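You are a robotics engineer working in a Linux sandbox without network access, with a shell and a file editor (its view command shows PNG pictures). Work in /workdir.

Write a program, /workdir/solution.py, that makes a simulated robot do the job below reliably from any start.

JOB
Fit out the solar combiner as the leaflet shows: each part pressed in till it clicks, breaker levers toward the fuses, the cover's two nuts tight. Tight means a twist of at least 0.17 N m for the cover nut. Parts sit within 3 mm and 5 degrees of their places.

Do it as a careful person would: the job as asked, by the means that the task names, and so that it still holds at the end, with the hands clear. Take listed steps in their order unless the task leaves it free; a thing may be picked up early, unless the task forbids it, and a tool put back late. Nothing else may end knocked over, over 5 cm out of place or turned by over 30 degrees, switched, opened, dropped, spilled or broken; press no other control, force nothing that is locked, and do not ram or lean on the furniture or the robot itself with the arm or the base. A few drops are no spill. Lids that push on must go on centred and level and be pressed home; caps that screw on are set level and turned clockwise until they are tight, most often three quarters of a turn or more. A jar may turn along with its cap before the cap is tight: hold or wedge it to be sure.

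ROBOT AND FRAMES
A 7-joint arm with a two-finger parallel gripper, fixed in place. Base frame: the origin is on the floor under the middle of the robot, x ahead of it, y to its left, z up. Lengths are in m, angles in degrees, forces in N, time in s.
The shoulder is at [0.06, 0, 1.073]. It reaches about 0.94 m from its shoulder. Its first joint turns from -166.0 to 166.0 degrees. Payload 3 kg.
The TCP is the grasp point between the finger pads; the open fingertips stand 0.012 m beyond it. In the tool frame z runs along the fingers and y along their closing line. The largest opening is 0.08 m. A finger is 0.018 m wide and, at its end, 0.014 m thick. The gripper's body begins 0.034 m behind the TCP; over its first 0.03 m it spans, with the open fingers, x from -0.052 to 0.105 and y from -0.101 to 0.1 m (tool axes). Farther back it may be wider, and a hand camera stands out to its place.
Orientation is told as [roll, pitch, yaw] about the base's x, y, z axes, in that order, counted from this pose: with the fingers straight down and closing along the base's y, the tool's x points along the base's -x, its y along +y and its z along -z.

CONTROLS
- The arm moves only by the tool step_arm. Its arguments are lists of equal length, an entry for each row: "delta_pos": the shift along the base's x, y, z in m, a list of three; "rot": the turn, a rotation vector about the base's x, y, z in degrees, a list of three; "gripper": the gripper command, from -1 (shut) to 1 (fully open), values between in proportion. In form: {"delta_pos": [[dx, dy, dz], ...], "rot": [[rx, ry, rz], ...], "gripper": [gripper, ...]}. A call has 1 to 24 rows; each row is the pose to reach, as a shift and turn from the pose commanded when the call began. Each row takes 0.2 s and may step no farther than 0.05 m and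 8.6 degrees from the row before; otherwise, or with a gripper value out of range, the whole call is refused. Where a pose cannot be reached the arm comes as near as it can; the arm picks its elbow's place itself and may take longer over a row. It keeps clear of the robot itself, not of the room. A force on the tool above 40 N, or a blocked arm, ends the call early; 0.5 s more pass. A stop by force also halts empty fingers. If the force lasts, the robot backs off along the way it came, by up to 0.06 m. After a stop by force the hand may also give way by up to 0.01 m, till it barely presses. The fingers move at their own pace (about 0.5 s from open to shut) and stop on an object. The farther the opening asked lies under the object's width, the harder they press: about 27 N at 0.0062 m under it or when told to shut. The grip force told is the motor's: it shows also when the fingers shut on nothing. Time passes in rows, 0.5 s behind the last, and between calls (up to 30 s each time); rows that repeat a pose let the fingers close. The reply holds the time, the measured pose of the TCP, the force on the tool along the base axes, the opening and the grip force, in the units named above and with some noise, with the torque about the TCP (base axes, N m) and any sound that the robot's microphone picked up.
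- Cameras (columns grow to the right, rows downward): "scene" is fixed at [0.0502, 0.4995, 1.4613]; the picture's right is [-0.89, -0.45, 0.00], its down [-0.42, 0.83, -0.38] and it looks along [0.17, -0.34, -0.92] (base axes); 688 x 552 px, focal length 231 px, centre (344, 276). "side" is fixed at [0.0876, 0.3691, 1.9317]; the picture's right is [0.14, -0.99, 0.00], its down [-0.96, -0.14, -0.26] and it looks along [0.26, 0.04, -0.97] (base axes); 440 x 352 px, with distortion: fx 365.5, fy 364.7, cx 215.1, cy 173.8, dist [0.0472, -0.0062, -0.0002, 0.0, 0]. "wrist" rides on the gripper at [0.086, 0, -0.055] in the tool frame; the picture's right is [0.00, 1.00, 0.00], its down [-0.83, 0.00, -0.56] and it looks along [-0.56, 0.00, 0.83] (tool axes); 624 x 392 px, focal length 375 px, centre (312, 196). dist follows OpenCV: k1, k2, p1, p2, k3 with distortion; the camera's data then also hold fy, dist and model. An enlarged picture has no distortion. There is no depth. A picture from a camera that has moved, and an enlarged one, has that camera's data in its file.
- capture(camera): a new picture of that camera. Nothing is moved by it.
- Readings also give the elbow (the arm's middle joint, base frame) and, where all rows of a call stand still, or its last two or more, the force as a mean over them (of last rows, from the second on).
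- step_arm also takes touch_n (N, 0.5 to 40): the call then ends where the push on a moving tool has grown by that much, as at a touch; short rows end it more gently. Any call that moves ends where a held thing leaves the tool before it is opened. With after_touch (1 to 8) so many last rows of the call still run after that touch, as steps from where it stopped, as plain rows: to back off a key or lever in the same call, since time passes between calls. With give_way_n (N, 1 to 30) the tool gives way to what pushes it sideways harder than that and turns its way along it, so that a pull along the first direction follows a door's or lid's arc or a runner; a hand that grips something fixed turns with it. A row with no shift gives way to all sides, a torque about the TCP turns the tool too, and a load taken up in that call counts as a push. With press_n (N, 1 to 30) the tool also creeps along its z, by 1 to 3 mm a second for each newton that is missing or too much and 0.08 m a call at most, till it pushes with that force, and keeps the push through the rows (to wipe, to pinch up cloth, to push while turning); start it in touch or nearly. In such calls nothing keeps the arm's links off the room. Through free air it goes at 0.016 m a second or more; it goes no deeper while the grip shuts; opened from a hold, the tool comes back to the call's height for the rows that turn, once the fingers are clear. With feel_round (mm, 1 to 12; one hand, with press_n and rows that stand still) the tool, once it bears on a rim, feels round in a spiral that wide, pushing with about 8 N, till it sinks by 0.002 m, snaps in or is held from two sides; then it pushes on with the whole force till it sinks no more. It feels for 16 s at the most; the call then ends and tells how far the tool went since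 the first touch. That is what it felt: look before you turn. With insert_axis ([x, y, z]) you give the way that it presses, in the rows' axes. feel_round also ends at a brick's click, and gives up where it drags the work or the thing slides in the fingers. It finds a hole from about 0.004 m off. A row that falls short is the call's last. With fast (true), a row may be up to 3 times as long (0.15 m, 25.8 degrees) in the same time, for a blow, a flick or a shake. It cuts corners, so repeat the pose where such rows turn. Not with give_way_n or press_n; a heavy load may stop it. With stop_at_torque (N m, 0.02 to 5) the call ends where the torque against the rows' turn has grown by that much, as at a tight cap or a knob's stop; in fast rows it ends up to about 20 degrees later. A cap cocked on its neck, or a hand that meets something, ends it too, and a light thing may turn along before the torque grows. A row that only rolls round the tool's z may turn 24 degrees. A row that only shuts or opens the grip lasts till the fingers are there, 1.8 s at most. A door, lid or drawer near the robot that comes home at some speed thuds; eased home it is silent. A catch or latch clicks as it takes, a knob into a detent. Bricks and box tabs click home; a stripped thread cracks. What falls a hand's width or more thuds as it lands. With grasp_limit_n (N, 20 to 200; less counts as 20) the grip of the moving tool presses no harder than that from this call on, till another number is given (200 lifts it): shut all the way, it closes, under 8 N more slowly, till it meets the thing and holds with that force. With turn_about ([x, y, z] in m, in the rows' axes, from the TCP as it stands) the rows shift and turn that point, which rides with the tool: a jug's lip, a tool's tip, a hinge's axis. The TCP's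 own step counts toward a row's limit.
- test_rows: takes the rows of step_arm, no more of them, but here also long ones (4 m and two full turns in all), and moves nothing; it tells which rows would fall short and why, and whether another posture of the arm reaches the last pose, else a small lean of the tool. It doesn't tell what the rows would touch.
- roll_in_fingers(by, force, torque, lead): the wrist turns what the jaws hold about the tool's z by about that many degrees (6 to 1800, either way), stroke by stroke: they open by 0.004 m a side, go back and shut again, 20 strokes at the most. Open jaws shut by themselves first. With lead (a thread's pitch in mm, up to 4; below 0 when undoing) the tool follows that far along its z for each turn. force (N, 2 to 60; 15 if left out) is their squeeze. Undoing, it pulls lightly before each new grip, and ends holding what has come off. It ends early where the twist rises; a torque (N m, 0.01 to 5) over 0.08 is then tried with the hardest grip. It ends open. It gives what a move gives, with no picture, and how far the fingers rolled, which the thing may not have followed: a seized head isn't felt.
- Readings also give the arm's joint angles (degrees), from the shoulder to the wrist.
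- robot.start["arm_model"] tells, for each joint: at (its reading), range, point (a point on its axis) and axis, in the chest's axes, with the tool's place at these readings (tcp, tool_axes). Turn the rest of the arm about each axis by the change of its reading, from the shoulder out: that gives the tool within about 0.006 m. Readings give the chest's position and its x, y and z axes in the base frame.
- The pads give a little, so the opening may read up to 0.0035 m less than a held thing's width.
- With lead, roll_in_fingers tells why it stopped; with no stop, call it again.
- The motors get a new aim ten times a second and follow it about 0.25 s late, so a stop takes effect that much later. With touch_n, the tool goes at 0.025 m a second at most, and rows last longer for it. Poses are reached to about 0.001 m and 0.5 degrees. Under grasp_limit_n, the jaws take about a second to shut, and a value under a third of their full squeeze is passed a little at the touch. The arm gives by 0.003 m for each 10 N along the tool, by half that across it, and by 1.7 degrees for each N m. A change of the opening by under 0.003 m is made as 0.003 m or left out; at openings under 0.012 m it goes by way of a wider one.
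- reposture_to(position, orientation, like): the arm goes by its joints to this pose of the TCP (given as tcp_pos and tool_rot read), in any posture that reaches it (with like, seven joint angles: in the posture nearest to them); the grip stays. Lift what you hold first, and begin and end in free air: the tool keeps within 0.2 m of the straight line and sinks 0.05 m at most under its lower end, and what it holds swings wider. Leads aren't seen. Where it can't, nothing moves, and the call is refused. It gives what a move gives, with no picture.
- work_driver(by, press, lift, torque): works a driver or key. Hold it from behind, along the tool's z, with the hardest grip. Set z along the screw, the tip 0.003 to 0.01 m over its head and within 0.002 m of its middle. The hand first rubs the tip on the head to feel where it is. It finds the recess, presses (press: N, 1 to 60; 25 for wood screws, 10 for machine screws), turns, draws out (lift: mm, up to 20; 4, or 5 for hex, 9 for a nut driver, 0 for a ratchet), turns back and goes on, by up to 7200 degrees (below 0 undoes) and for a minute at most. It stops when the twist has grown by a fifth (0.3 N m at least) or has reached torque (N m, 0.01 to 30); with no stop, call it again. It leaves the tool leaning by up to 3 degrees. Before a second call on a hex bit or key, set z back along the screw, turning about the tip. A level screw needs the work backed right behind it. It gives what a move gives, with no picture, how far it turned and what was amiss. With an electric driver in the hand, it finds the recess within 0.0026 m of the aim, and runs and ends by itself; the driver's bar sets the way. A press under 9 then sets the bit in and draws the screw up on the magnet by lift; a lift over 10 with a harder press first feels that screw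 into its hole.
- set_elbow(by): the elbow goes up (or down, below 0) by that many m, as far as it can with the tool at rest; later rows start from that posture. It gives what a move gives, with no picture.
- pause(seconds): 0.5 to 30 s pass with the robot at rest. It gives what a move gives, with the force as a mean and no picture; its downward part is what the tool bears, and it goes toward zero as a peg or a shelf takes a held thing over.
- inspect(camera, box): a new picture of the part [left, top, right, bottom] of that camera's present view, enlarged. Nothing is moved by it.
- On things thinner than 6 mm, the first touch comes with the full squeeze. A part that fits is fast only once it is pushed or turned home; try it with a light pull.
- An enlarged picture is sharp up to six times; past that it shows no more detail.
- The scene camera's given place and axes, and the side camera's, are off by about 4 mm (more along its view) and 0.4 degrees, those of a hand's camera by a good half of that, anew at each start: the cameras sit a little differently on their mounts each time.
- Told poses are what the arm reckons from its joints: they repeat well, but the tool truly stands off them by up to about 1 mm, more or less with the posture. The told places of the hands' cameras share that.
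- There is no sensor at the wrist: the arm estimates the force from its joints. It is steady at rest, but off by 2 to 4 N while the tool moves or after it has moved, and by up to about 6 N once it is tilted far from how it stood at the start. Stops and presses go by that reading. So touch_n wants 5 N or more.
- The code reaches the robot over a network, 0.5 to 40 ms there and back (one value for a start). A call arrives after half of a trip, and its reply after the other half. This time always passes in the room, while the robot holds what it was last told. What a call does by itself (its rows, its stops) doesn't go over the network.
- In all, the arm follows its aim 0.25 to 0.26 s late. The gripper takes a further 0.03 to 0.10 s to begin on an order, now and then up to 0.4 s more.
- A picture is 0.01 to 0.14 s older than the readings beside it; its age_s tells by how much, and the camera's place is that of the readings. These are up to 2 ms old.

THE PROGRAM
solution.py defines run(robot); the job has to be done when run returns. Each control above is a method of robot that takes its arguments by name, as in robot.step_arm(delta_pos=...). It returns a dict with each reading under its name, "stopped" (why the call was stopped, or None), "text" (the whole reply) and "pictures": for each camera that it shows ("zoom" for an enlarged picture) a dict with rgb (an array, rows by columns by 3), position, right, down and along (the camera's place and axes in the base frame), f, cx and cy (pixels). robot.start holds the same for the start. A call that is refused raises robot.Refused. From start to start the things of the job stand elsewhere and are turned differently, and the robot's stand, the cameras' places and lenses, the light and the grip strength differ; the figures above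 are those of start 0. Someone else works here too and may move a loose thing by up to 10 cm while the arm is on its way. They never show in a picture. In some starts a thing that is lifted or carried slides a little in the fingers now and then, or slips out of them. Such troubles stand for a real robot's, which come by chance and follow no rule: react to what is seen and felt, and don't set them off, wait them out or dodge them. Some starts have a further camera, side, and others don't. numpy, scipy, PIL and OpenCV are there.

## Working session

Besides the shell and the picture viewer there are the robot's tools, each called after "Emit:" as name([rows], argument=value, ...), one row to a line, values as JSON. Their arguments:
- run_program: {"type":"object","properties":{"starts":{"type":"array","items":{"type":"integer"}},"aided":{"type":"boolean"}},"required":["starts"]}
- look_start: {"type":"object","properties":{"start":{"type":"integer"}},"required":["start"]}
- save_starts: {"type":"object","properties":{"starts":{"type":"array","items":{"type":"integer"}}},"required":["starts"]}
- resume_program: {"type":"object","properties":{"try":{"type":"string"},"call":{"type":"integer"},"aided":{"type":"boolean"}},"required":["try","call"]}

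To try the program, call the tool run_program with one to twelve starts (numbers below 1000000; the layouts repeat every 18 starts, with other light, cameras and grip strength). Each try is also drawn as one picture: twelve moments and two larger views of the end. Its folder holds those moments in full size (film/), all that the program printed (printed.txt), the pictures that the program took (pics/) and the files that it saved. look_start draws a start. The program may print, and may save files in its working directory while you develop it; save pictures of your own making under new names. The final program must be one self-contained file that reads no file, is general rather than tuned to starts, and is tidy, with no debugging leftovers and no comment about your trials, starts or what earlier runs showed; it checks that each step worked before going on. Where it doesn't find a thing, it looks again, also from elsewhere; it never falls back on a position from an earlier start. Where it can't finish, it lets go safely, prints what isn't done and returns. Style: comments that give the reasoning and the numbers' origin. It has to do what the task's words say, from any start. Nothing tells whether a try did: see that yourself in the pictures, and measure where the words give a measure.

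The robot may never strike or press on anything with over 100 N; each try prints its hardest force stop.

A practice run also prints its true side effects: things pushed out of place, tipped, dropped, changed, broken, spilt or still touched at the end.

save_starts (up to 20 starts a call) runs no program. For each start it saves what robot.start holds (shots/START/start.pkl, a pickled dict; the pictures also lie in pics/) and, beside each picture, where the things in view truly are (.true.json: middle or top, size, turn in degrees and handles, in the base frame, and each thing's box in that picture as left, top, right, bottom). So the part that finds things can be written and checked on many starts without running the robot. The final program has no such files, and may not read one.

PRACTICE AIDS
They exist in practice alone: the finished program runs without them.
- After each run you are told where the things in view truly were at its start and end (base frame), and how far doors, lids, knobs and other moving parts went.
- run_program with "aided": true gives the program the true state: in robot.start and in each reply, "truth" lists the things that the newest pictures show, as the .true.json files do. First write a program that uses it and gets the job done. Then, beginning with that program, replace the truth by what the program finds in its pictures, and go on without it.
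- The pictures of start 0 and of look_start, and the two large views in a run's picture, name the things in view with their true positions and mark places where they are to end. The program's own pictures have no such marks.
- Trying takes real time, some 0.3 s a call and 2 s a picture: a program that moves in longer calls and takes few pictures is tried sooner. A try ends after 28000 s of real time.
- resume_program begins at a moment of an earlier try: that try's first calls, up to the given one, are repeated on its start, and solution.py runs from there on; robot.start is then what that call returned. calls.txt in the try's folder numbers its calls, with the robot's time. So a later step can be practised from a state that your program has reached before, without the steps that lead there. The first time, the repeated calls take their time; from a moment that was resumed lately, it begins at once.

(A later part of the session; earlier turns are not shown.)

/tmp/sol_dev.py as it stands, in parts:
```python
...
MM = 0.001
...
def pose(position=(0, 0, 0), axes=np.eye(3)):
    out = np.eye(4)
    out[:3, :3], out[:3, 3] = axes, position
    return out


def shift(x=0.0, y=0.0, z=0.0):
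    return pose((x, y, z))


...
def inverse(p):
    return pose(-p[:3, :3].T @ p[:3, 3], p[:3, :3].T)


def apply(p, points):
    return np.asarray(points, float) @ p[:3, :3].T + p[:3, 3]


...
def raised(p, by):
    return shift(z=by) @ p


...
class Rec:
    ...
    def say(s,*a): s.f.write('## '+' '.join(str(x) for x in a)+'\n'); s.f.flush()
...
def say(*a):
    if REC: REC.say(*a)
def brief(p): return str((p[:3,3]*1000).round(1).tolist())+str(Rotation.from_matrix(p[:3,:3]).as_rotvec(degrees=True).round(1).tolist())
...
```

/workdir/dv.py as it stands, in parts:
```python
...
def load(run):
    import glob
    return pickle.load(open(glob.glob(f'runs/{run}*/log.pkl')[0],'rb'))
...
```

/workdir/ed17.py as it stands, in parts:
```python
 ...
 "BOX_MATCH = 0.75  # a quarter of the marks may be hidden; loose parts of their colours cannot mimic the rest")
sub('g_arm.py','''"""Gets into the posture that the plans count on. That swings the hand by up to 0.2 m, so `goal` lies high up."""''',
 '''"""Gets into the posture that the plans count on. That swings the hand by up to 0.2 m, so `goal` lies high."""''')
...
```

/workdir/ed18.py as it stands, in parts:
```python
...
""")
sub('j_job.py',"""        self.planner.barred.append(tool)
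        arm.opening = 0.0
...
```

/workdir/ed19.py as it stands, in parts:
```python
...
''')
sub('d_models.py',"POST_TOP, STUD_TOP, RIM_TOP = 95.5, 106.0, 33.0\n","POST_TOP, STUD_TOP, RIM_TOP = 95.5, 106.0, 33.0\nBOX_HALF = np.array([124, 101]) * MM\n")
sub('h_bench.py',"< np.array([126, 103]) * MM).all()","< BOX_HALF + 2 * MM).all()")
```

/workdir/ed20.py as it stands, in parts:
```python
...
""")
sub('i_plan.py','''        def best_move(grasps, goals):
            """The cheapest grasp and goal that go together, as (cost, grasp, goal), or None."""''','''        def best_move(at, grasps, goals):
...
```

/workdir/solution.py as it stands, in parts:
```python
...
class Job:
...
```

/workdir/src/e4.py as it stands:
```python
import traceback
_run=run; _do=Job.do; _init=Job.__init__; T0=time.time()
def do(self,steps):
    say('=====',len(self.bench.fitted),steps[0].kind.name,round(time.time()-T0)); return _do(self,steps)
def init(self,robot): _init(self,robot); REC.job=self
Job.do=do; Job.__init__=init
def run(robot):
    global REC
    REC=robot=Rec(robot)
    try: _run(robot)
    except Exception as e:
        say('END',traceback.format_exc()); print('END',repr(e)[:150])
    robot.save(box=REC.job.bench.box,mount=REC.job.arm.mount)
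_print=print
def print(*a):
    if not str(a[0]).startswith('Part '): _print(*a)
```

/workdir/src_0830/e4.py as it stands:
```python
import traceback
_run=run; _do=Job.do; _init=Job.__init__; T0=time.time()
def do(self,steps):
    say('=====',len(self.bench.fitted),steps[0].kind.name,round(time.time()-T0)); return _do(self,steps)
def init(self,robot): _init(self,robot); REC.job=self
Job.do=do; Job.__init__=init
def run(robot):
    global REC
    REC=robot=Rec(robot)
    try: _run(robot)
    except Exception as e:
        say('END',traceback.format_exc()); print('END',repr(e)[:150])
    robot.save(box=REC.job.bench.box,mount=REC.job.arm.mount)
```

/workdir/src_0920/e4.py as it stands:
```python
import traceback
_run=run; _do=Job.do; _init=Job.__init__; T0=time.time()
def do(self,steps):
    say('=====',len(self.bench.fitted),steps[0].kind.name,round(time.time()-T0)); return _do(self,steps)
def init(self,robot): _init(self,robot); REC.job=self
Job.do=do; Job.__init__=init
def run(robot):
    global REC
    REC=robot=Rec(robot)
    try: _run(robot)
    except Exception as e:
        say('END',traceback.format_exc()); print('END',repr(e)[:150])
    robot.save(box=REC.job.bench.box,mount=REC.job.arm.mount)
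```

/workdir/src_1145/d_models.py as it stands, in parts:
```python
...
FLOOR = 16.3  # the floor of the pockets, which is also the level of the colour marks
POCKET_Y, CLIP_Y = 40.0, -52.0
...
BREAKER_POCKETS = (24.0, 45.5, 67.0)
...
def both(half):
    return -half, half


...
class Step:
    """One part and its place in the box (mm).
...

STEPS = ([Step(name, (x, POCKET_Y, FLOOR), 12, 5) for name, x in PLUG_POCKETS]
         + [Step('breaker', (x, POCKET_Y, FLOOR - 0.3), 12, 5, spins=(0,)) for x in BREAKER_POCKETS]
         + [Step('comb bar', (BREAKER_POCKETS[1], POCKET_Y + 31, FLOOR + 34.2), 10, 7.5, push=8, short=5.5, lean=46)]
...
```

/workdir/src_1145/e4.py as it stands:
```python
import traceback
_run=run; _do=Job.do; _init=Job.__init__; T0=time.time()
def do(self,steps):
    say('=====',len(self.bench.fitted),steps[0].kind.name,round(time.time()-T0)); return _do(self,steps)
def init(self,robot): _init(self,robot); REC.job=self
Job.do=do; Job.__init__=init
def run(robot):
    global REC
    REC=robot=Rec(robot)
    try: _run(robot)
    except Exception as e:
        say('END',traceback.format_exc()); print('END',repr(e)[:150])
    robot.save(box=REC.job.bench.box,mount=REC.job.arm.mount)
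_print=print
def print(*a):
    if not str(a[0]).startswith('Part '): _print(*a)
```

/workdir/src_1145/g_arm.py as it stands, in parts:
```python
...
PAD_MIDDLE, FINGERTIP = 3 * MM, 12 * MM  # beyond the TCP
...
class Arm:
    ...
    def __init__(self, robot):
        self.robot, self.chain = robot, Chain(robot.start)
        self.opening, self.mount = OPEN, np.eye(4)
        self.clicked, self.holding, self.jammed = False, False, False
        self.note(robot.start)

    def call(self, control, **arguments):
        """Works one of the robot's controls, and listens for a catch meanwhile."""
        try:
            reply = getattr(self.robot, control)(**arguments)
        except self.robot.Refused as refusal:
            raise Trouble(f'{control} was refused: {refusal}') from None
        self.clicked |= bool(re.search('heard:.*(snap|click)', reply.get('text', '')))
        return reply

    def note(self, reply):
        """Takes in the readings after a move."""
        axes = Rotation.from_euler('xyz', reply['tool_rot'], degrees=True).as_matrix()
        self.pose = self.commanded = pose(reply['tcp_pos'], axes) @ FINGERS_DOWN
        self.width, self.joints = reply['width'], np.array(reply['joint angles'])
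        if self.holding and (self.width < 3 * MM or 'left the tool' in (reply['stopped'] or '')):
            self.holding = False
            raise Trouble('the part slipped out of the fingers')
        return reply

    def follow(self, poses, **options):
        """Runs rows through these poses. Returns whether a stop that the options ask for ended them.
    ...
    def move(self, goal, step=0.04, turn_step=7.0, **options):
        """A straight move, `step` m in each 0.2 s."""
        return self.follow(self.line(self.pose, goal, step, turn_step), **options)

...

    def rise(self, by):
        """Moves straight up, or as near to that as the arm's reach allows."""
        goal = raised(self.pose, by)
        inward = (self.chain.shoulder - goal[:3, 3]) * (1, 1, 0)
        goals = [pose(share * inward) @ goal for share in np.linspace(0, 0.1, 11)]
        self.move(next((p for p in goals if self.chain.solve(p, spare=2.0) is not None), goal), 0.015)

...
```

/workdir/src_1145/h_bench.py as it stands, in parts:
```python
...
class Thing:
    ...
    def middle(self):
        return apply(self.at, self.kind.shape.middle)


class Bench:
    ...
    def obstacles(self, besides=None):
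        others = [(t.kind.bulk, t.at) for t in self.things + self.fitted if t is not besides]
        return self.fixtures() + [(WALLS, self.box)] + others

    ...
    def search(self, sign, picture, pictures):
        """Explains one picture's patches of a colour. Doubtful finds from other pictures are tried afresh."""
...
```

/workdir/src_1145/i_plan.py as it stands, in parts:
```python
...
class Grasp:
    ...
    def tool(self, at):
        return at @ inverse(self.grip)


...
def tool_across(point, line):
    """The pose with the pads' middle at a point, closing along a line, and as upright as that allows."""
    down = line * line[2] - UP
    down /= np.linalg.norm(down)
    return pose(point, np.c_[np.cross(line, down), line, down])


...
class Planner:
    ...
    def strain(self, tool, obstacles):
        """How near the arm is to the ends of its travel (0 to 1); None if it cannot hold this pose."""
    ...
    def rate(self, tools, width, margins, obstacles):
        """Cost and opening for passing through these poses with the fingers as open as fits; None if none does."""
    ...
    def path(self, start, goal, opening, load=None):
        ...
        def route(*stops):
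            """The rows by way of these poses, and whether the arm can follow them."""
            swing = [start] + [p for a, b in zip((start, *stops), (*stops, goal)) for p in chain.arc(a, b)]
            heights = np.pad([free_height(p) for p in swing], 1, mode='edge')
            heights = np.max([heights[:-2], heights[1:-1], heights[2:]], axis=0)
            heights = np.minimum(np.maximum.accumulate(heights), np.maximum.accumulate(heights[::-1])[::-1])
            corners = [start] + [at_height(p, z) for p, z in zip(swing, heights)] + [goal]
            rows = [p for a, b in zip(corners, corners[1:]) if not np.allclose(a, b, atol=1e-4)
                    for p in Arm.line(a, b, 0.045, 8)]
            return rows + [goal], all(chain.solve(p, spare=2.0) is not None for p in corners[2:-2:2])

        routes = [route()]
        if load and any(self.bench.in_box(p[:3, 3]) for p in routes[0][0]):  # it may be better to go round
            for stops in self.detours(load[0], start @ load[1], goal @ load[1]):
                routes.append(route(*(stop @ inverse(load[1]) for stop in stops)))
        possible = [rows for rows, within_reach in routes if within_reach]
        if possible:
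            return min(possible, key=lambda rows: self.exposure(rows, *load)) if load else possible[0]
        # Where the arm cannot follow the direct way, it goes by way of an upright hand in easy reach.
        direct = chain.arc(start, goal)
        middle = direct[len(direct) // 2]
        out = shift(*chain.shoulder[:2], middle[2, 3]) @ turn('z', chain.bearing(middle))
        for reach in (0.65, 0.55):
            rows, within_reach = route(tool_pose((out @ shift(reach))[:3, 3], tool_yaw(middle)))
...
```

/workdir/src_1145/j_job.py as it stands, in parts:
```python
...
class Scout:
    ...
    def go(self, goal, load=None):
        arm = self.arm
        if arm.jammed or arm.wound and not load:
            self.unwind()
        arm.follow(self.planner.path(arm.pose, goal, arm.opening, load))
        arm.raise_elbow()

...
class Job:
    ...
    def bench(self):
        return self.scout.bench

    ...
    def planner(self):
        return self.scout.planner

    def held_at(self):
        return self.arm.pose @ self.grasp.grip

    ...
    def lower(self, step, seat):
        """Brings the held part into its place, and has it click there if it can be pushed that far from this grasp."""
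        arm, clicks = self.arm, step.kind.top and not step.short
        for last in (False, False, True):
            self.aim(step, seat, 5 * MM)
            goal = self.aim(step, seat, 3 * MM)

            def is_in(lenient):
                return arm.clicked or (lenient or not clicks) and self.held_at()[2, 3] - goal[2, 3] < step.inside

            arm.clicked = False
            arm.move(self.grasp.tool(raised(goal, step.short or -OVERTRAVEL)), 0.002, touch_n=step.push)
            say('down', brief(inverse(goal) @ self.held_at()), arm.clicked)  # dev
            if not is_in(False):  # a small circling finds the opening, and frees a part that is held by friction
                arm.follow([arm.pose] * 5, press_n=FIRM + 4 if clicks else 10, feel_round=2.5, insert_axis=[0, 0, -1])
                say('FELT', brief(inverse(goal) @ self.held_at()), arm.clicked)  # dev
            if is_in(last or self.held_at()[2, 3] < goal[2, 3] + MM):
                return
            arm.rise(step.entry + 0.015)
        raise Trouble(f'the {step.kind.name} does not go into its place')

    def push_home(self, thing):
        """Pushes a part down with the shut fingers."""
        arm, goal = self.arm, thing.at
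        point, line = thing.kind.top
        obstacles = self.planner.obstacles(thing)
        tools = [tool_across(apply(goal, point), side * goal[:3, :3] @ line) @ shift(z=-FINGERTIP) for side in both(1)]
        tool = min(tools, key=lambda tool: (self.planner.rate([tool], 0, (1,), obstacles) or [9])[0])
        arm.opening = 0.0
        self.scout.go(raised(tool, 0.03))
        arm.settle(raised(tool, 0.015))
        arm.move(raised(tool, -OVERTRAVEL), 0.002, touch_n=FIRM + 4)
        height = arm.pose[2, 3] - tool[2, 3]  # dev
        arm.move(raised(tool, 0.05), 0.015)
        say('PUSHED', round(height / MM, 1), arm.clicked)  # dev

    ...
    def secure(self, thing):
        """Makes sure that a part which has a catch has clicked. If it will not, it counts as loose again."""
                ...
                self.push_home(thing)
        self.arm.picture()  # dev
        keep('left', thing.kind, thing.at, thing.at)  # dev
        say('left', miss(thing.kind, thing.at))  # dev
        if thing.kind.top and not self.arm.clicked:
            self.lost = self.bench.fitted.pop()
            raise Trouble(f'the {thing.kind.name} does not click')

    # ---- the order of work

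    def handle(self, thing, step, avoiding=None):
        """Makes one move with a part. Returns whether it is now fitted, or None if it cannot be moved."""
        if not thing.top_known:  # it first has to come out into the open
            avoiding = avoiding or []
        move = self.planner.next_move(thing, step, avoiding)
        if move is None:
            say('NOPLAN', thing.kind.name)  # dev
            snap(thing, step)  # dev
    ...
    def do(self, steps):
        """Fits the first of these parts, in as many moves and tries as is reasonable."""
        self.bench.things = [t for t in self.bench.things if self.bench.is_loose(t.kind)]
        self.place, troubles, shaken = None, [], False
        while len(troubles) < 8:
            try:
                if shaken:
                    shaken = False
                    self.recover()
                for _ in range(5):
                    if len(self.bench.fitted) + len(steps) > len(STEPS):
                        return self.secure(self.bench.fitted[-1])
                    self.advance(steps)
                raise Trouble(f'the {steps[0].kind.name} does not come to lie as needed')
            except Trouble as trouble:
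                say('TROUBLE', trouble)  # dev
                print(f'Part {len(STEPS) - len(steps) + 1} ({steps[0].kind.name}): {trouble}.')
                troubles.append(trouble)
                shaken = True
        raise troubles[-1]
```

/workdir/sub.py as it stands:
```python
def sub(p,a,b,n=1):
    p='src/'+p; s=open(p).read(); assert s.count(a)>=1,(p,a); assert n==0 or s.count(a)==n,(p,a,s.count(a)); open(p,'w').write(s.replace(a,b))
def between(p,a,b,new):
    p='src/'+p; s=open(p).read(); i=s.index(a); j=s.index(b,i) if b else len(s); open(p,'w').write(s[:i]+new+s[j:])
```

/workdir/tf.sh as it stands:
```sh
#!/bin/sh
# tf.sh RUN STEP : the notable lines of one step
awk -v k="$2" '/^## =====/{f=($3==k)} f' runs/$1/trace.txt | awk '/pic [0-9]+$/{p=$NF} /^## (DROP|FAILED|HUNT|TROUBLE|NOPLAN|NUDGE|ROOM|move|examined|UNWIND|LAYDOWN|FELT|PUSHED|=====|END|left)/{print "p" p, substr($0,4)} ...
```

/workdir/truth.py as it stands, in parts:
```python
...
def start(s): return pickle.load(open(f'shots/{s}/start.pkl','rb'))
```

```bash
cd /workdir && cat sub.py && cat > ed21.py <<'EOF'
from sub import *
sub('i_plan.py',"for p in corners[2:-2:2])","for p in corners[2:-2])")
sub('i_plan.py',"""                routes.append(route(*(stop @ inverse(load[1]) for stop in stops)))
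""","""                tools = [stop @ inverse(load[1]) for stop in stops]
                strains = [self.strain(raised(tool, 0.03), obstacles) for tool in tools]
                if None not in strains and max(strains) < 1:  # a detour is not worth a stretched arm
                    routes.append(route(*tools))
""")
sub('g_arm.py',"""        self.clicked, self.holding, self.jammed = False, False, False
""","""        self.clicked, self.holding, self.jammed = False, False, False
        self.popped = None  # where the hand was when a catch was last heard to let go
""")
sub('g_arm.py',"""        self.clicked |= bool(re.search('heard:.*(snap|click)', reply.get('text', '')))
""","""        self.clicked |= bool(re.search('heard:.*(snap|click)', reply.get('text', '')))
        if re.search('heard:.*pop', reply.get('text', '')):
            self.popped = self.pose[:3, 3]
""")
sub('g_arm.py',"""        self.width, self.joints = reply['width'], np.array(reply['joint angles'])
""","""        self.width, self.joints = reply['width'], np.array(reply['joint angles'])
        self.load = np.array([reply['ft_force'], reply['moment']])
""")
sub('g_arm.py',"""    def rise(self, by):
""","""    def relax(self, free):
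        \"\"\"Yields to what the hand bears on, till it feels about the load `free` again.

        Each step is a little less than the arm gives under that load (0.3 mm a newton, 1.7 degrees a newton metre).
        \"\"\"
        for _ in range(4):
            force, moment = self.load - free
            axes = Rotation.from_rotvec(np.clip(moment, -1, 1), degrees=True).as_matrix() @ self.pose[:3, :3]
            self.follow([pose(self.pose[:3, 3] + 0.2 * MM * force, axes)])

    def rise(self, by):
""")
sub('j_job.py',"""            arm.clicked = False
            arm.move(self.grasp.tool(raised(goal, step.short or""","""            arm.clicked, free = False, arm.load
            arm.move(self.grasp.tool(raised(goal, step.short or""")
sub('j_job.py',"""                say('FELT', brief(inverse(goal) @ self.held_at()), arm.clicked)  # dev
""","""                say('FELT', brief(inverse(goal) @ self.held_at()), arm.clicked)  # dev
                arm.relax(free)  # it may leave the hand pressing sideways, to spring against a neighbour when freed
""")
between('j_job.py',"    def push_home(self, thing):","        arm.opening = 0.0\n        self.scout.go(raised(tool, 0.03))",'''    def pushing(self, thing):
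        """The cost of pushing a part down with the shut fingers, and the hand's pose as it bears on the seated part."""
        at, (point, line), obstacles = thing.at, thing.kind.top, self.planner.obstacles(thing)
        tools = [tool_across(apply(at, point), side * at[:3, :3] @ line) @ shift(z=-FINGERTIP) for side in both(1)]
        costs = [(self.planner.rate([tool], 0, (1,), obstacles) or [np.inf])[0] for tool in tools]
        return min(costs), tools[np.argmin(costs)]

    def push_home(self, thing):
        arm, (_, tool) = self.arm, self.pushing(thing)
''')
sub('j_job.py',"""    # ---- the order of work
""",'''    def reseat(self):
        """A pop tells that a catch has let go. Pushes the fitted parts home, the nearest first, till one clicks."""
        arm = self.arm
        if arm.popped is None:
            return
        things = sorted(self.bench.fitted, key=lambda thing: np.linalg.norm((thing.middle - arm.popped)[:2]))
        arm.clicked, arm.popped = False, None
        for thing in things:
            if thing.kind.top and not arm.clicked and self.pushing(thing)[0] < np.inf:
                say('RESEAT', thing.kind.name)  # dev
                self.push_home(thing)

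    # ---- the order of work
''')
sub('j_job.py',"""                        return self.secure(self.bench.fitted[-1])
""","""                        return self.secure(self.bench.fitted[-1])
                    self.reseat()
""")
sub('d_models.py',"""[Step('breaker', (x, POCKET_Y, FLOOR - 0.3), 12, 5, spins=(0,)) for x in BREAKER_POCKETS]""",
"""[Step('breaker', (x, POCKET_Y - 0.4, FLOOR - 0.3), 12, 5, spins=(0,)) for x in BREAKER_POCKETS]""")
sub('d_models.py',"""STEPS = ([Step(name""","""# The arm creeps outward under a push, so the breakers, which fit closely, are aimed 0.4 mm short of the middle.
STEPS = ([Step(name""")
EOF
python3 ed21.py && sed -n '/def pushing/,/def tighten/p' src/j_job.py && grep -n "def obstacles" -B2 -A12 src/h_bench.py && cat src/k_run.py
```

```text
def sub(p,a,b,n=1):
    p='src/'+p; s=open(p).read(); assert s.count(a)>=1,(p,a); assert n==0 or s.count(a)==n,(p,a,s.count(a)); open(p,'w').write(s.replace(a,b))
def between(p,a,b,new):
    p='src/'+p; s=open(p).read(); i=s.index(a); j=s.index(b,i) if b else len(s); open(p,'w').write(s[:i]+new+s[j:])
    def pushing(self, thing):
        """The cost of pushing a part down with the shut fingers, and the hand's pose as it bears on the seated part."""
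        at, (point, line), obstacles = thing.at, thing.kind.top, self.planner.obstacles(thing)
        tools = [tool_across(apply(at, point), side * at[:3, :3] @ line) @ shift(z=-FINGERTIP) for side in both(1)]
        costs = [(self.planner.rate([tool], 0, (1,), obstacles) or [np.inf])[0] for tool in tools]
        return min(costs), tools[np.argmin(costs)]

    def push_home(self, thing):
        arm, (_, tool) = self.arm, self.pushing(thing)
        arm.opening = 0.0
        self.scout.go(raised(tool, 0.03))
        arm.settle(raised(tool, 0.015))
        arm.move(raised(tool, -OVERTRAVEL), 0.002, touch_n=FIRM + 4)
        height = arm.pose[2, 3] - tool[2, 3]  # dev
        arm.move(raised(tool, 0.05), 0.015)
        say('PUSHED', round(height / MM, 1), arm.clicked)  # dev

    def tighten(self):
55-        return [(BOX, self.box)] + ([(LEAFLET, self.leaflet)] if self.leaflet is not None else [])
56-
57:    def obstacles(self, besides=None):
58-        others = [(t.kind.bulk, t.at) for t in self.things + self.fitted if t is not besides]
59-        return self.fixtures() + [(WALLS, self.box)] + others
60-
61-    def blockers(self, besides=None):
62-        """What may hide something. The board is too low for that, and the fuses lie on it."""
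63-        return self.fixtures() + [(t.kind.shape, t.at) for t in self.things + self.fitted
64-                                  if t is not besides and t.kind.name != 'fuse board']
65-
66-    def near(self, at, shapes, within=0.2):
67-        return [(shape, where) for shape, where in shapes
68-                if np.linalg.norm(apply(where, shape.middle) - at[:3, 3]) < shape.radius + within]
69-


def run(robot):
    job, stop = Job(robot), None
    try:
        job.scout.begin(robot.start)
        while len(job.bench.fitted) < len(STEPS):
            job.do(STEPS[len(job.bench.fitted):])
    except Trouble as trouble:
        stop = trouble
    try:
        job.withdraw()
    except Trouble as trouble:
        print(f'The hand could not be got clear: {trouble}.')
    if stop:
        left = STEPS[len(job.bench.fitted) if job.bench else 0:]
        print(f'Stopped, as {stop}. Not done: {", ".join(step.kind.name for step in left)}.')
    else:
        print('The combiner is fitted out.')
```

```bash
cd /workdir && cat > src/e11.py <<'EOF'
_do2=Job.do
def do2(self,steps):
    if len(self.bench.fitted) in (6,11,12,14) and FAKE: self.arm.popped=self.bench.box[:3,3]
    return _do2(self,steps)
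Job.do=do2
_run2=run
def run(robot):
    global FAKE
    FAKE=abs(robot.start['truth'][0]['centre'][0]-0.676)<0.002
    _run2(robot)
EOF
cat build.sh; ./build.sh src/x_dev.py src/e4.py src/e11.py && python3 -c "import ast;ast.parse(open('solution.py').read())"
```

```text
#!/bin/sh
# lib.py: library only (offline use); solution.py: library + extra files given
cd /workdir
cat src/[a-w]_*.py > lib.py
cat src/[a-w]_*.py "$@" > solution.py
python3 -c "import ast;ast.parse(open('solution.py').read())"
```

Emit:
run_program(starts=[101,94,112,130], aided=true)

```text
start 101: the program ran to its end; ended at 2370 s after 1334 calls; force stops 0; side effects: none; picture: runs/041_start101/film.png
truly, at the start (base frame, m): clear cover middle [0.676, -0.212, 0.787], turned 77.0 degrees; blue string fuse middle [0.549, 0.483, 0.755], turned -87.0 degrees; yellow string fuse middle [0.551, 0.443, 0.755], turned -87.0 degrees; yellow string fuse middle [0.556, 0.363, 0.755], turned -87.0 degrees; blue string fuse middle [0.553, 0.403, 0.755], turned -87.0 degrees; fuse guard middle [0.799, 0.414, 0.766], turned -133.0 degrees; red surge plug middle [0.458, 0.531, 0.749], turned 139.0 degrees; circuit breaker middle [0.451, -0.072, 0.777], turned -90.0 degrees; green surge plug middle [0.644, 0.584, 0.749], turned -102.0 degrees; circuit breaker middle [0.472, -0.189, 0.777], turned -89.0 degrees; red surge plug middle [0.665, 0.329, 0.749], turned -179.0 degrees; circuit breaker middle [0.479, -0.234, 0.777], turned -83.0 degrees; comb bar middle [0.749, 0.278, 0.746], turned 11.0 degrees; cover nut middle [0.451, 0.459, 0.752], turned 170.0 degrees; cover nut middle [0.481, 0.402, 0.752], turned -77.0 degrees
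truly, at the end (base frame, m): clear cover middle [0.676, -0.212, 0.787], turned 77.0 degrees; blue string fuse middle [0.549, 0.483, 0.755], turned -87.0 degrees; yellow string fuse middle [0.551, 0.443, 0.755], turned -87.0 degrees; yellow string fuse middle [0.556, 0.363, 0.755], turned -87.0 degrees; blue string fuse middle [0.553, 0.403, 0.755], turned -87.0 degrees; fuse guard middle [0.799, 0.414, 0.766], turned -133.0 degrees; red surge plug middle [0.458, 0.531, 0.749], turned 139.0 degrees; circuit breaker middle [0.451, -0.072, 0.777], turned -90.0 degrees; green surge plug middle [0.694, 0.526, 0.749], turned -100.0 degrees; circuit breaker middle [0.472, -0.189, 0.777], turned -89.0 degrees; red surge plug middle [0.65, 0.172, 0.783], turned 90.0 degrees; circuit breaker middle [0.479, -0.234, 0.777], turned -83.0 degrees; comb bar middle [0.749, 0.278, 0.746], turned 11.0 degrees; cover nut middle [0.451, 0.459, 0.752], turned 170.0 degrees; cover nut middle [0.481, 0.402, 0.752], turned -77.0 degrees; fuse board middle [0.554, 0.397, 0.749], turned -87.0 degrees
Stopped, as the green plug does not come to lie as needed. Not done: green plug, red plug, breaker, breaker, breaker, comb bar, blue fuse, yellow fuse, yellow fuse, blue fuse, fuse guard, clear cover, cover nut, cover nut.

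start 94: the program ran to its end; ended at 1279 s after 624 calls; force stops 0; side effects: none; picture: runs/041_start94/film.png
truly, at the start (base frame, m): clear cover middle [0.84, -0.274, 0.787], turned 179.0 degrees; blue string fuse middle [0.59, 0.457, 0.755], turned -91.0 degrees; yellow string fuse middle [0.59, 0.417, 0.755], turned -91.0 degrees; yellow string fuse middle [0.589, 0.337, 0.755], turned -91.0 degrees; blue string fuse middle [0.589, 0.377, 0.755], turned -91.0 degrees; fuse guard middle [0.852, 0.408, 0.766], turned -170.0 degrees; red surge plug middle [0.883, 0.266, 0.749], turned -140.0 degrees; circuit breaker middle [0.603, -0.109, 0.777], turned -74.0 degrees; green surge plug middle [0.621, 0.537, 0.749], turned -173.0 degrees; circuit breaker middle [0.594, -0.186, 0.777], turned -92.0 degrees; red surge plug middle [0.545, 0.058, 0.749], turned -140.0 degrees; circuit breaker middle [0.583, -0.294, 0.777], turned -118.0 degrees; comb bar middle [0.512, 0.22, 0.746], turned 95.0 degrees; cover nut middle [0.525, 0.34, 0.752], turned -7.0 degrees; cover nut middle [0.662, 0.43, 0.752], turned 24.0 degrees
truly, at the end (base frame, m): clear cover middle [0.711, 0.105, 0.814], turned -90.0 degrees; blue string fuse middle [0.659, 0.057, 0.767], turned -90.0 degrees; yellow string fuse middle [0.659, 0.089, 0.767], turned -90.0 degrees; yellow string fuse middle [0.658, 0.121, 0.767], turned -90.0 degrees; blue string fuse middle [0.659, 0.153, 0.767], turned -90.0 degrees; fuse guard middle [0.658, 0.105, 0.772], turned -90.0 degrees; red surge plug middle [0.75, 0.172, 0.783], turned 90.0 degrees; circuit breaker middle [0.75, 0.081, 0.793], turned -90.0 degrees; green surge plug middle [0.75, 0.15, 0.783], turned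 90.0 degrees; circuit breaker middle [0.75, 0.059, 0.793], turned -90.0 degrees; red surge plug middle [0.75, 0.129, 0.783], turned -90.0 degrees; circuit breaker middle [0.75, 0.038, 0.793], turned -90.0 degrees; comb bar middle [0.781, 0.06, 0.813], turned -90.0 degrees; cover nut middle [0.71, 0.002, 0.852], turned 76.0 degrees; cover nut middle [0.71, 0.208, 0.852], turned 114.0 degrees; leaflet middle [1.047, 0.088, 0.873], turned -88.0 degrees
The combiner is fitted out.

start 112: the program ran to its end; ended at 1161 s after 569 calls; force stops 0; side effects: none; picture: runs/041_start112/film.png
truly, at the start (base frame, m): clear cover middle [0.84, -0.273, 0.787], turned 179.0 degrees; blue string fuse middle [0.59, 0.458, 0.755], turned -91.0 degrees; yellow string fuse middle [0.589, 0.418, 0.755], turned -91.0 degrees; yellow string fuse middle [0.589, 0.338, 0.755], turned -91.0 degrees; blue string fuse middle [0.589, 0.378, 0.755], turned -91.0 degrees; fuse guard middle [0.852, 0.408, 0.766], turned -170.0 degrees; red surge plug middle [0.883, 0.266, 0.749], turned -140.0 degrees; circuit breaker middle [0.603, -0.109, 0.777], turned -74.0 degrees; green surge plug middle [0.62, 0.537, 0.749], turned -173.0 degrees; circuit breaker middle [0.594, -0.185, 0.777], turned -92.0 degrees; red surge plug middle [0.545, 0.058, 0.749], turned -140.0 degrees; circuit breaker middle [0.583, -0.294, 0.777], turned -118.0 degrees; comb bar middle [0.512, 0.22, 0.746], turned 95.0 degrees; cover nut middle [0.525, 0.341, 0.752], turned -7.0 degrees; cover nut middle [0.662, 0.43, 0.752], turned 24.0 degrees
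truly, at the end (base frame, m): clear cover middle [0.71, 0.106, 0.814], turned -90.0 degrees; blue string fuse middle [0.659, 0.057, 0.767], turned -90.0 degrees; yellow string fuse middle [0.659, 0.089, 0.767], turned -90.0 degrees; yellow string fuse middle [0.657, 0.121, 0.767], turned -90.0 degrees; blue string fuse middle [0.659, 0.153, 0.767], turned -90.0 degrees; fuse guard middle [0.658, 0.105, 0.772], turned 90.0 degrees; red surge plug middle [0.75, 0.129, 0.783], turned -90.0 degrees; circuit breaker middle [0.75, 0.081, 0.793], turned -89.0 degrees; green surge plug middle [0.75, 0.151, 0.783], turned 90.0 degrees; circuit breaker middle [0.75, 0.06, 0.793], turned -90.0 degrees; red surge plug middle [0.75, 0.172, 0.783], turned -90.0 degrees; circuit breaker middle [0.75, 0.038, 0.793], turned -90.0 degrees; comb bar middle [0.781, 0.06, 0.813], turned 90.0 degrees; cover nut middle [0.71, 0.002, 0.852], turned 84.0 degrees; cover nut middle [0.71, 0.208, 0.852], turned 104.0 degrees; leaflet middle [1.047, 0.088, 0.873], turned -88.0 degrees
The combiner is fitted out.

start 130: the program ran to its end; ended at 1073 s after 514 calls; force stops 0; side effects: none; picture: runs/041_start130/film.png
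truly, at the start (base frame, m): clear cover middle [0.84, -0.273, 0.787], turned 179.0 degrees; blue string fuse middle [0.59, 0.458, 0.755], turned -91.0 degrees; yellow string fuse middle [0.589, 0.418, 0.755], turned -91.0 degrees; yellow string fuse middle [0.589, 0.338, 0.755], turned -91.0 degrees; blue string fuse middle [0.589, 0.378, 0.755], turned -91.0 degrees; fuse guard middle [0.852, 0.408, 0.766], turned -170.0 degrees; red surge plug middle [0.883, 0.266, 0.749], turned -140.0 degrees; circuit breaker middle [0.603, -0.109, 0.777], turned -74.0 degrees; green surge plug middle [0.62, 0.537, 0.749], turned -173.0 degrees; circuit breaker middle [0.594, -0.185, 0.777], turned -92.0 degrees; red surge plug middle [0.545, 0.058, 0.749], turned -140.0 degrees; circuit breaker middle [0.583, -0.294, 0.777], turned -118.0 degrees; comb bar middle [0.512, 0.22, 0.746], turned 95.0 degrees; cover nut middle [0.525, 0.341, 0.752], turned -7.0 degrees; cover nut middle [0.662, 0.43, 0.752], turned 24.0 degrees
truly, at the end (base frame, m): clear cover middle [0.71, 0.106, 0.814], turned -90.0 degrees; blue string fuse middle [0.658, 0.057, 0.767], turned -90.0 degrees; yellow string fuse middle [0.659, 0.089, 0.767], turned -90.0 degrees; yellow string fuse middle [0.659, 0.121, 0.767], turned -90.0 degrees; blue string fuse middle [0.659, 0.153, 0.767], turned -90.0 degrees; fuse guard middle [0.658, 0.105, 0.772], turned -90.0 degrees; red surge plug middle [0.75, 0.172, 0.783], turned 90.0 degrees; circuit breaker middle [0.75, 0.081, 0.793], turned -90.0 degrees; green surge plug middle [0.75, 0.15, 0.783], turned 90.0 degrees; circuit breaker middle [0.75, 0.06, 0.793], turned -90.0 degrees; red surge plug middle [0.75, 0.129, 0.783], turned -90.0 degrees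; circuit breaker middle [0.75, 0.038, 0.793], turned -90.0 degrees; comb bar middle [0.781, 0.06, 0.813], turned 91.0 degrees; cover nut middle [0.71, 0.002, 0.852], turned 82.0 degrees; cover nut middle [0.71, 0.208, 0.852], turned 173.0 degrees; leaflet middle [1.047, 0.088, 0.873], turned -88.0 degrees
The combiner is fitted out.
```

```bash
cd /workdir && N=36 W=170 sh tf.sh 041_start101 1; echo; N=20 W=170 sh tf.sh 037_start101 1; sed -n '/def next_move/,/def shove/p' src/i_plan.py
```

```text
p ===== 1 green plug 117
p25 examined green plug [((0.78),'te [-0.2,-0.9,0.2] z 0.749 tilt 90')]
p26 move green plug -30 -30 54 False from [-480,35,9]
p29 move green plug 50 -40 45 False from [-400,80,9]
p34 examined green plug [((0.75),'te [-0.5,0.5,-0] z 0.749 tilt 90')]
p35 move green plug -30 -30 54 False from [-423,84,9]
p38 move green plug 55 -35 45 False from [-400,80,9]
p43 examined green plug []
p44 examined green plug [((0.65),'te [0.3,-0.4,0.1] z 0.749 tilt 90')]
p45 move green plug -30 -30 54 False from [-432,86,9]
p48 move green plug 55 -35 45 False from [-400,80,9]
p53 examined green plug [((0.74),'te [0,0.1,-0.1] z 0.749 tilt 90')]
p54 move green plug -30 -30 54 False from [-426,84,9]
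p57 move green plug 55 -35 45 False from [-400,80,9]
p62 examined green plug [((0.74),'te [-0.2,-0.5,-0.1] z 0.749 tilt 90')]
p63 move green plug -30 -30 54 False from [-422,84,9]
p66 move green plug 55 -35 45 False from [-400,80,9]
p70 TROUBLE the green plug does not come to lie as needed
p72 examined green plug [((0.67),'te [-0.1,-0.7,0.4] z 0.749 tilt 90')]
p73 move green plug -30 -30 54 False from [-427,85,8]
p76 move green plug 55 -35 45 False from [-400,80,9]
p81 examined green plug [((0.75),'te [-0.2,0.1,-0] z 0.749 tilt 90')]
p82 move green plug -30 -30 54 False from [-426,84,9]
p85 move green plug 55 -35 45 False from [-400,80,9]
p90 examined green plug []
p91 examined green plug [((0.64),'te [0.8,0.1,0.3] z 0.749 tilt 90')]
p92 move green plug -30 -30 54 False from [-432,86,9]
p95 move green plug 55 -35 45 False from [-400,80,9]
p100 examined green plug [((0.73),'te [0.3,-0.3,-0.1] z 0.749 tilt 90')]
p101 move green plug -30 -30 54 False from [-422,84,9]
p104 move green plug 55 -35 45 False from [-400,80,9]
p109 examined green plug [((0.74),'te [-1,0.1,0] z 0.749 tilt 90')]
p110 move green plug -30 -30 54 False from [-425,84,9]
p113 move green plug 55 -35 45 False from [-400,80,9]
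p117 TROUBLE the green plug does not come to lie as needed
p119 examined green plug [((0.66),'te [-0.2,0.2,0] z 0.749 tilt 90')]

p ===== 1 green plug 242
p25 examined green plug [((0.79),'te [0.5,-0.9,0.3] z 0.749 tilt 90')]
p26 move green plug -30 -30 54 False from [-480,36,9]
p29 move green plug 50 -40 45 False from [-400,80,9]
p32 move green plug -10 -10 45 True from [-400,80,27]
p37 left te [1.2,0.3,-0.3] z 0.783 tilt 3
    def next_move(self, thing, step, avoiding=None):
        """How to take a thing and where to put it: in its seat if one move can do that, else on the bench,
        standing up or lying, so that the next move or the one after it can.

        avoiding: more obstacles for the later moves. The thing then goes to another place on the bench first.
        Returns the grasp, the goal and whether that is the seat; or None.
        """
        kind, now = thing.kind, self.obstacles(thing)
        later = now + list(avoiding or ())
        seats = [raised(self.bench.box @ seat, step.short) for seat in step.seats]
        start = kind.squared(thing.at)
        spots = self.free_spots(kind, apply(start, kind.shape.middle), later)
        ratings = {}

        def best_move(at, grasps, goals):
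            """The cheapest grasp and goal that go together, as (cost, grasp, goal), or None."""
            best = None
            for grasp, goal in itertools.product(grasps, goals):
                if best and grasp.cost >= best[0]:
                    break
                key = tuple(np.r_[grasp.grip, goal].round(4).flat)
                if key not in ratings:
                    ratings[key] = self.putting(grasp, goal, self.bench.near(goal, now, 0.45))
                swing = abs(self.chain.winding(grasp.tool(goal)) - self.chain.winding(grasp.tool(at)))
                cost = grasp.cost + ratings[key][0] + swing / 240 if ratings[key] else np.inf
                if cost < (best[0] if best else np.inf):
                    best = (cost, grasp, goal)
            return best

        def onward(at, stops, tight=False):
            """stops: the way it is to rest at each stop."""
            obstacles = now if at is start else later
            if not stops:
                return best_move(at, self.grasps(kind, at, obstacles, seats[0], both(step.lean), tight), seats)
            rested = kind.resting(stops[0], (0, 0, TABLE_Z), 0)
            grasps, options, tried = self.grasps(kind, at, obstacles, rested, tight=tight), [], 0
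            for spot in spots if grasps else ():
                moves = (best_move(at, grasps, [kind.resting(stops[0], spot, yaw)]) for yaw in range(0, 360, 20))
                for cost, grasp, goal in sorted(filter(None, moves), key=lambda move: move[0]):
                    remainder, tried = onward(kind.squared(kind.levelled(goal, TABLE_Z)), stops[1:]), tried + 1
                    if remainder:
                        options.append((cost + remainder[0], grasp, goal))
                    if len(options) == (6 if at is start else 1):
                        break
                if options or tried > 60:
                    break
            return min(options, key=lambda move: move[0], default=None)

        same = pose(axes=kind.levelled(start, 0)[:3, :3])
        routes = [(), (same,)][avoiding is not None:]
        if kind.name == 'comb bar':  # it stands too unsteadily on its pins
            routes += [(ON_BACK,)]
        elif kind.round and same[2, 2] < 0.9:  # too low for a full quarter turn; it tips the last 15 degrees by itself
            routes = [(turn('x', -15),), (same, turn('x', -15))]
            if same[2, 2] < -0.9:
                routes = [(turn('x', -105) @ turn('z', spin), turn('x', -15)) for spin in range(0, 180, 30)]
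        elif same[2, 2] < -0.9:
            routes = [(rest, UPRIGHT) for rest in (ON_LEFT, ON_RIGHT, ON_BACK)] + [(same, ON_LEFT, UPRIGHT)]
        elif same[2, 2] < 0.9:
            routes = [(UPRIGHT,), (same, UPRIGHT)]
        for tight, stops in itertools.product((False, True), routes):
            move = onward(start, stops, tight)
            if move:
                return move[1], move[2], not stops
        return None

    def pusher(self, thing, point, way, obstacles):
        """How shut fingers can move a point of a thing along `way`: from behind, or bearing on it from above.

        Returns the cost, their pose at the beginning and whether they bear on it; or None.
        """
        bulk, along, tips = thing.kind.bulk, way / np.linalg.norm(way), fingers(0)
        aside = np.cross(UP, along)
        aside *= np.ptp(bulk.corners @ (aside @ thing.at[:3, :3])) / 5
        ways = itertools.product((0, 1), (0, -1, 1), range(0, 360, 45), (0, -20, 20, -35, 35, 50))
        ways = sorted((2 * on_top + abs(lean) / 25 + spin % 90 / 45 + abs(off) / 2, on_top, off, spin, lean)
                      for on_top, off, spin, lean in ways)
        for cost, on_top, off, spin, lean in ways:
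            tool = tool_pose((0, 0, 0), heading(way) + spin, lean)
            tip = apply(tool, (-9 * MM * np.sign(lean), 0, FINGERTIP))
            tool = pose(point + off * aside - tip) @ tool
            while (clear := gap(tips, tool, bulk, thing.at)) < 2 * MM:
                tool = pose((2.5 * MM - clear) * (UP if on_top else -along)) @ tool
            stroke = [raised(tool, 0.04)] + [pose(share * way) @ tool for share in np.linspace(0, 1, 4)]
            if (all(self.room(p, 0, obstacles, ROOM) >= ROOM for p in stroke) and not self.is_barred(tool)
                    and gap(BODY, tool, bulk, thing.at) > 8 * MM and lowest(BODY, tool) > ROOM
                    and all(self.strain(p, obstacles) is not None for p in (tool, stroke[-1]))):
                return cost, tool, bool(on_top)
        return None

    def shove(self, thing):
```

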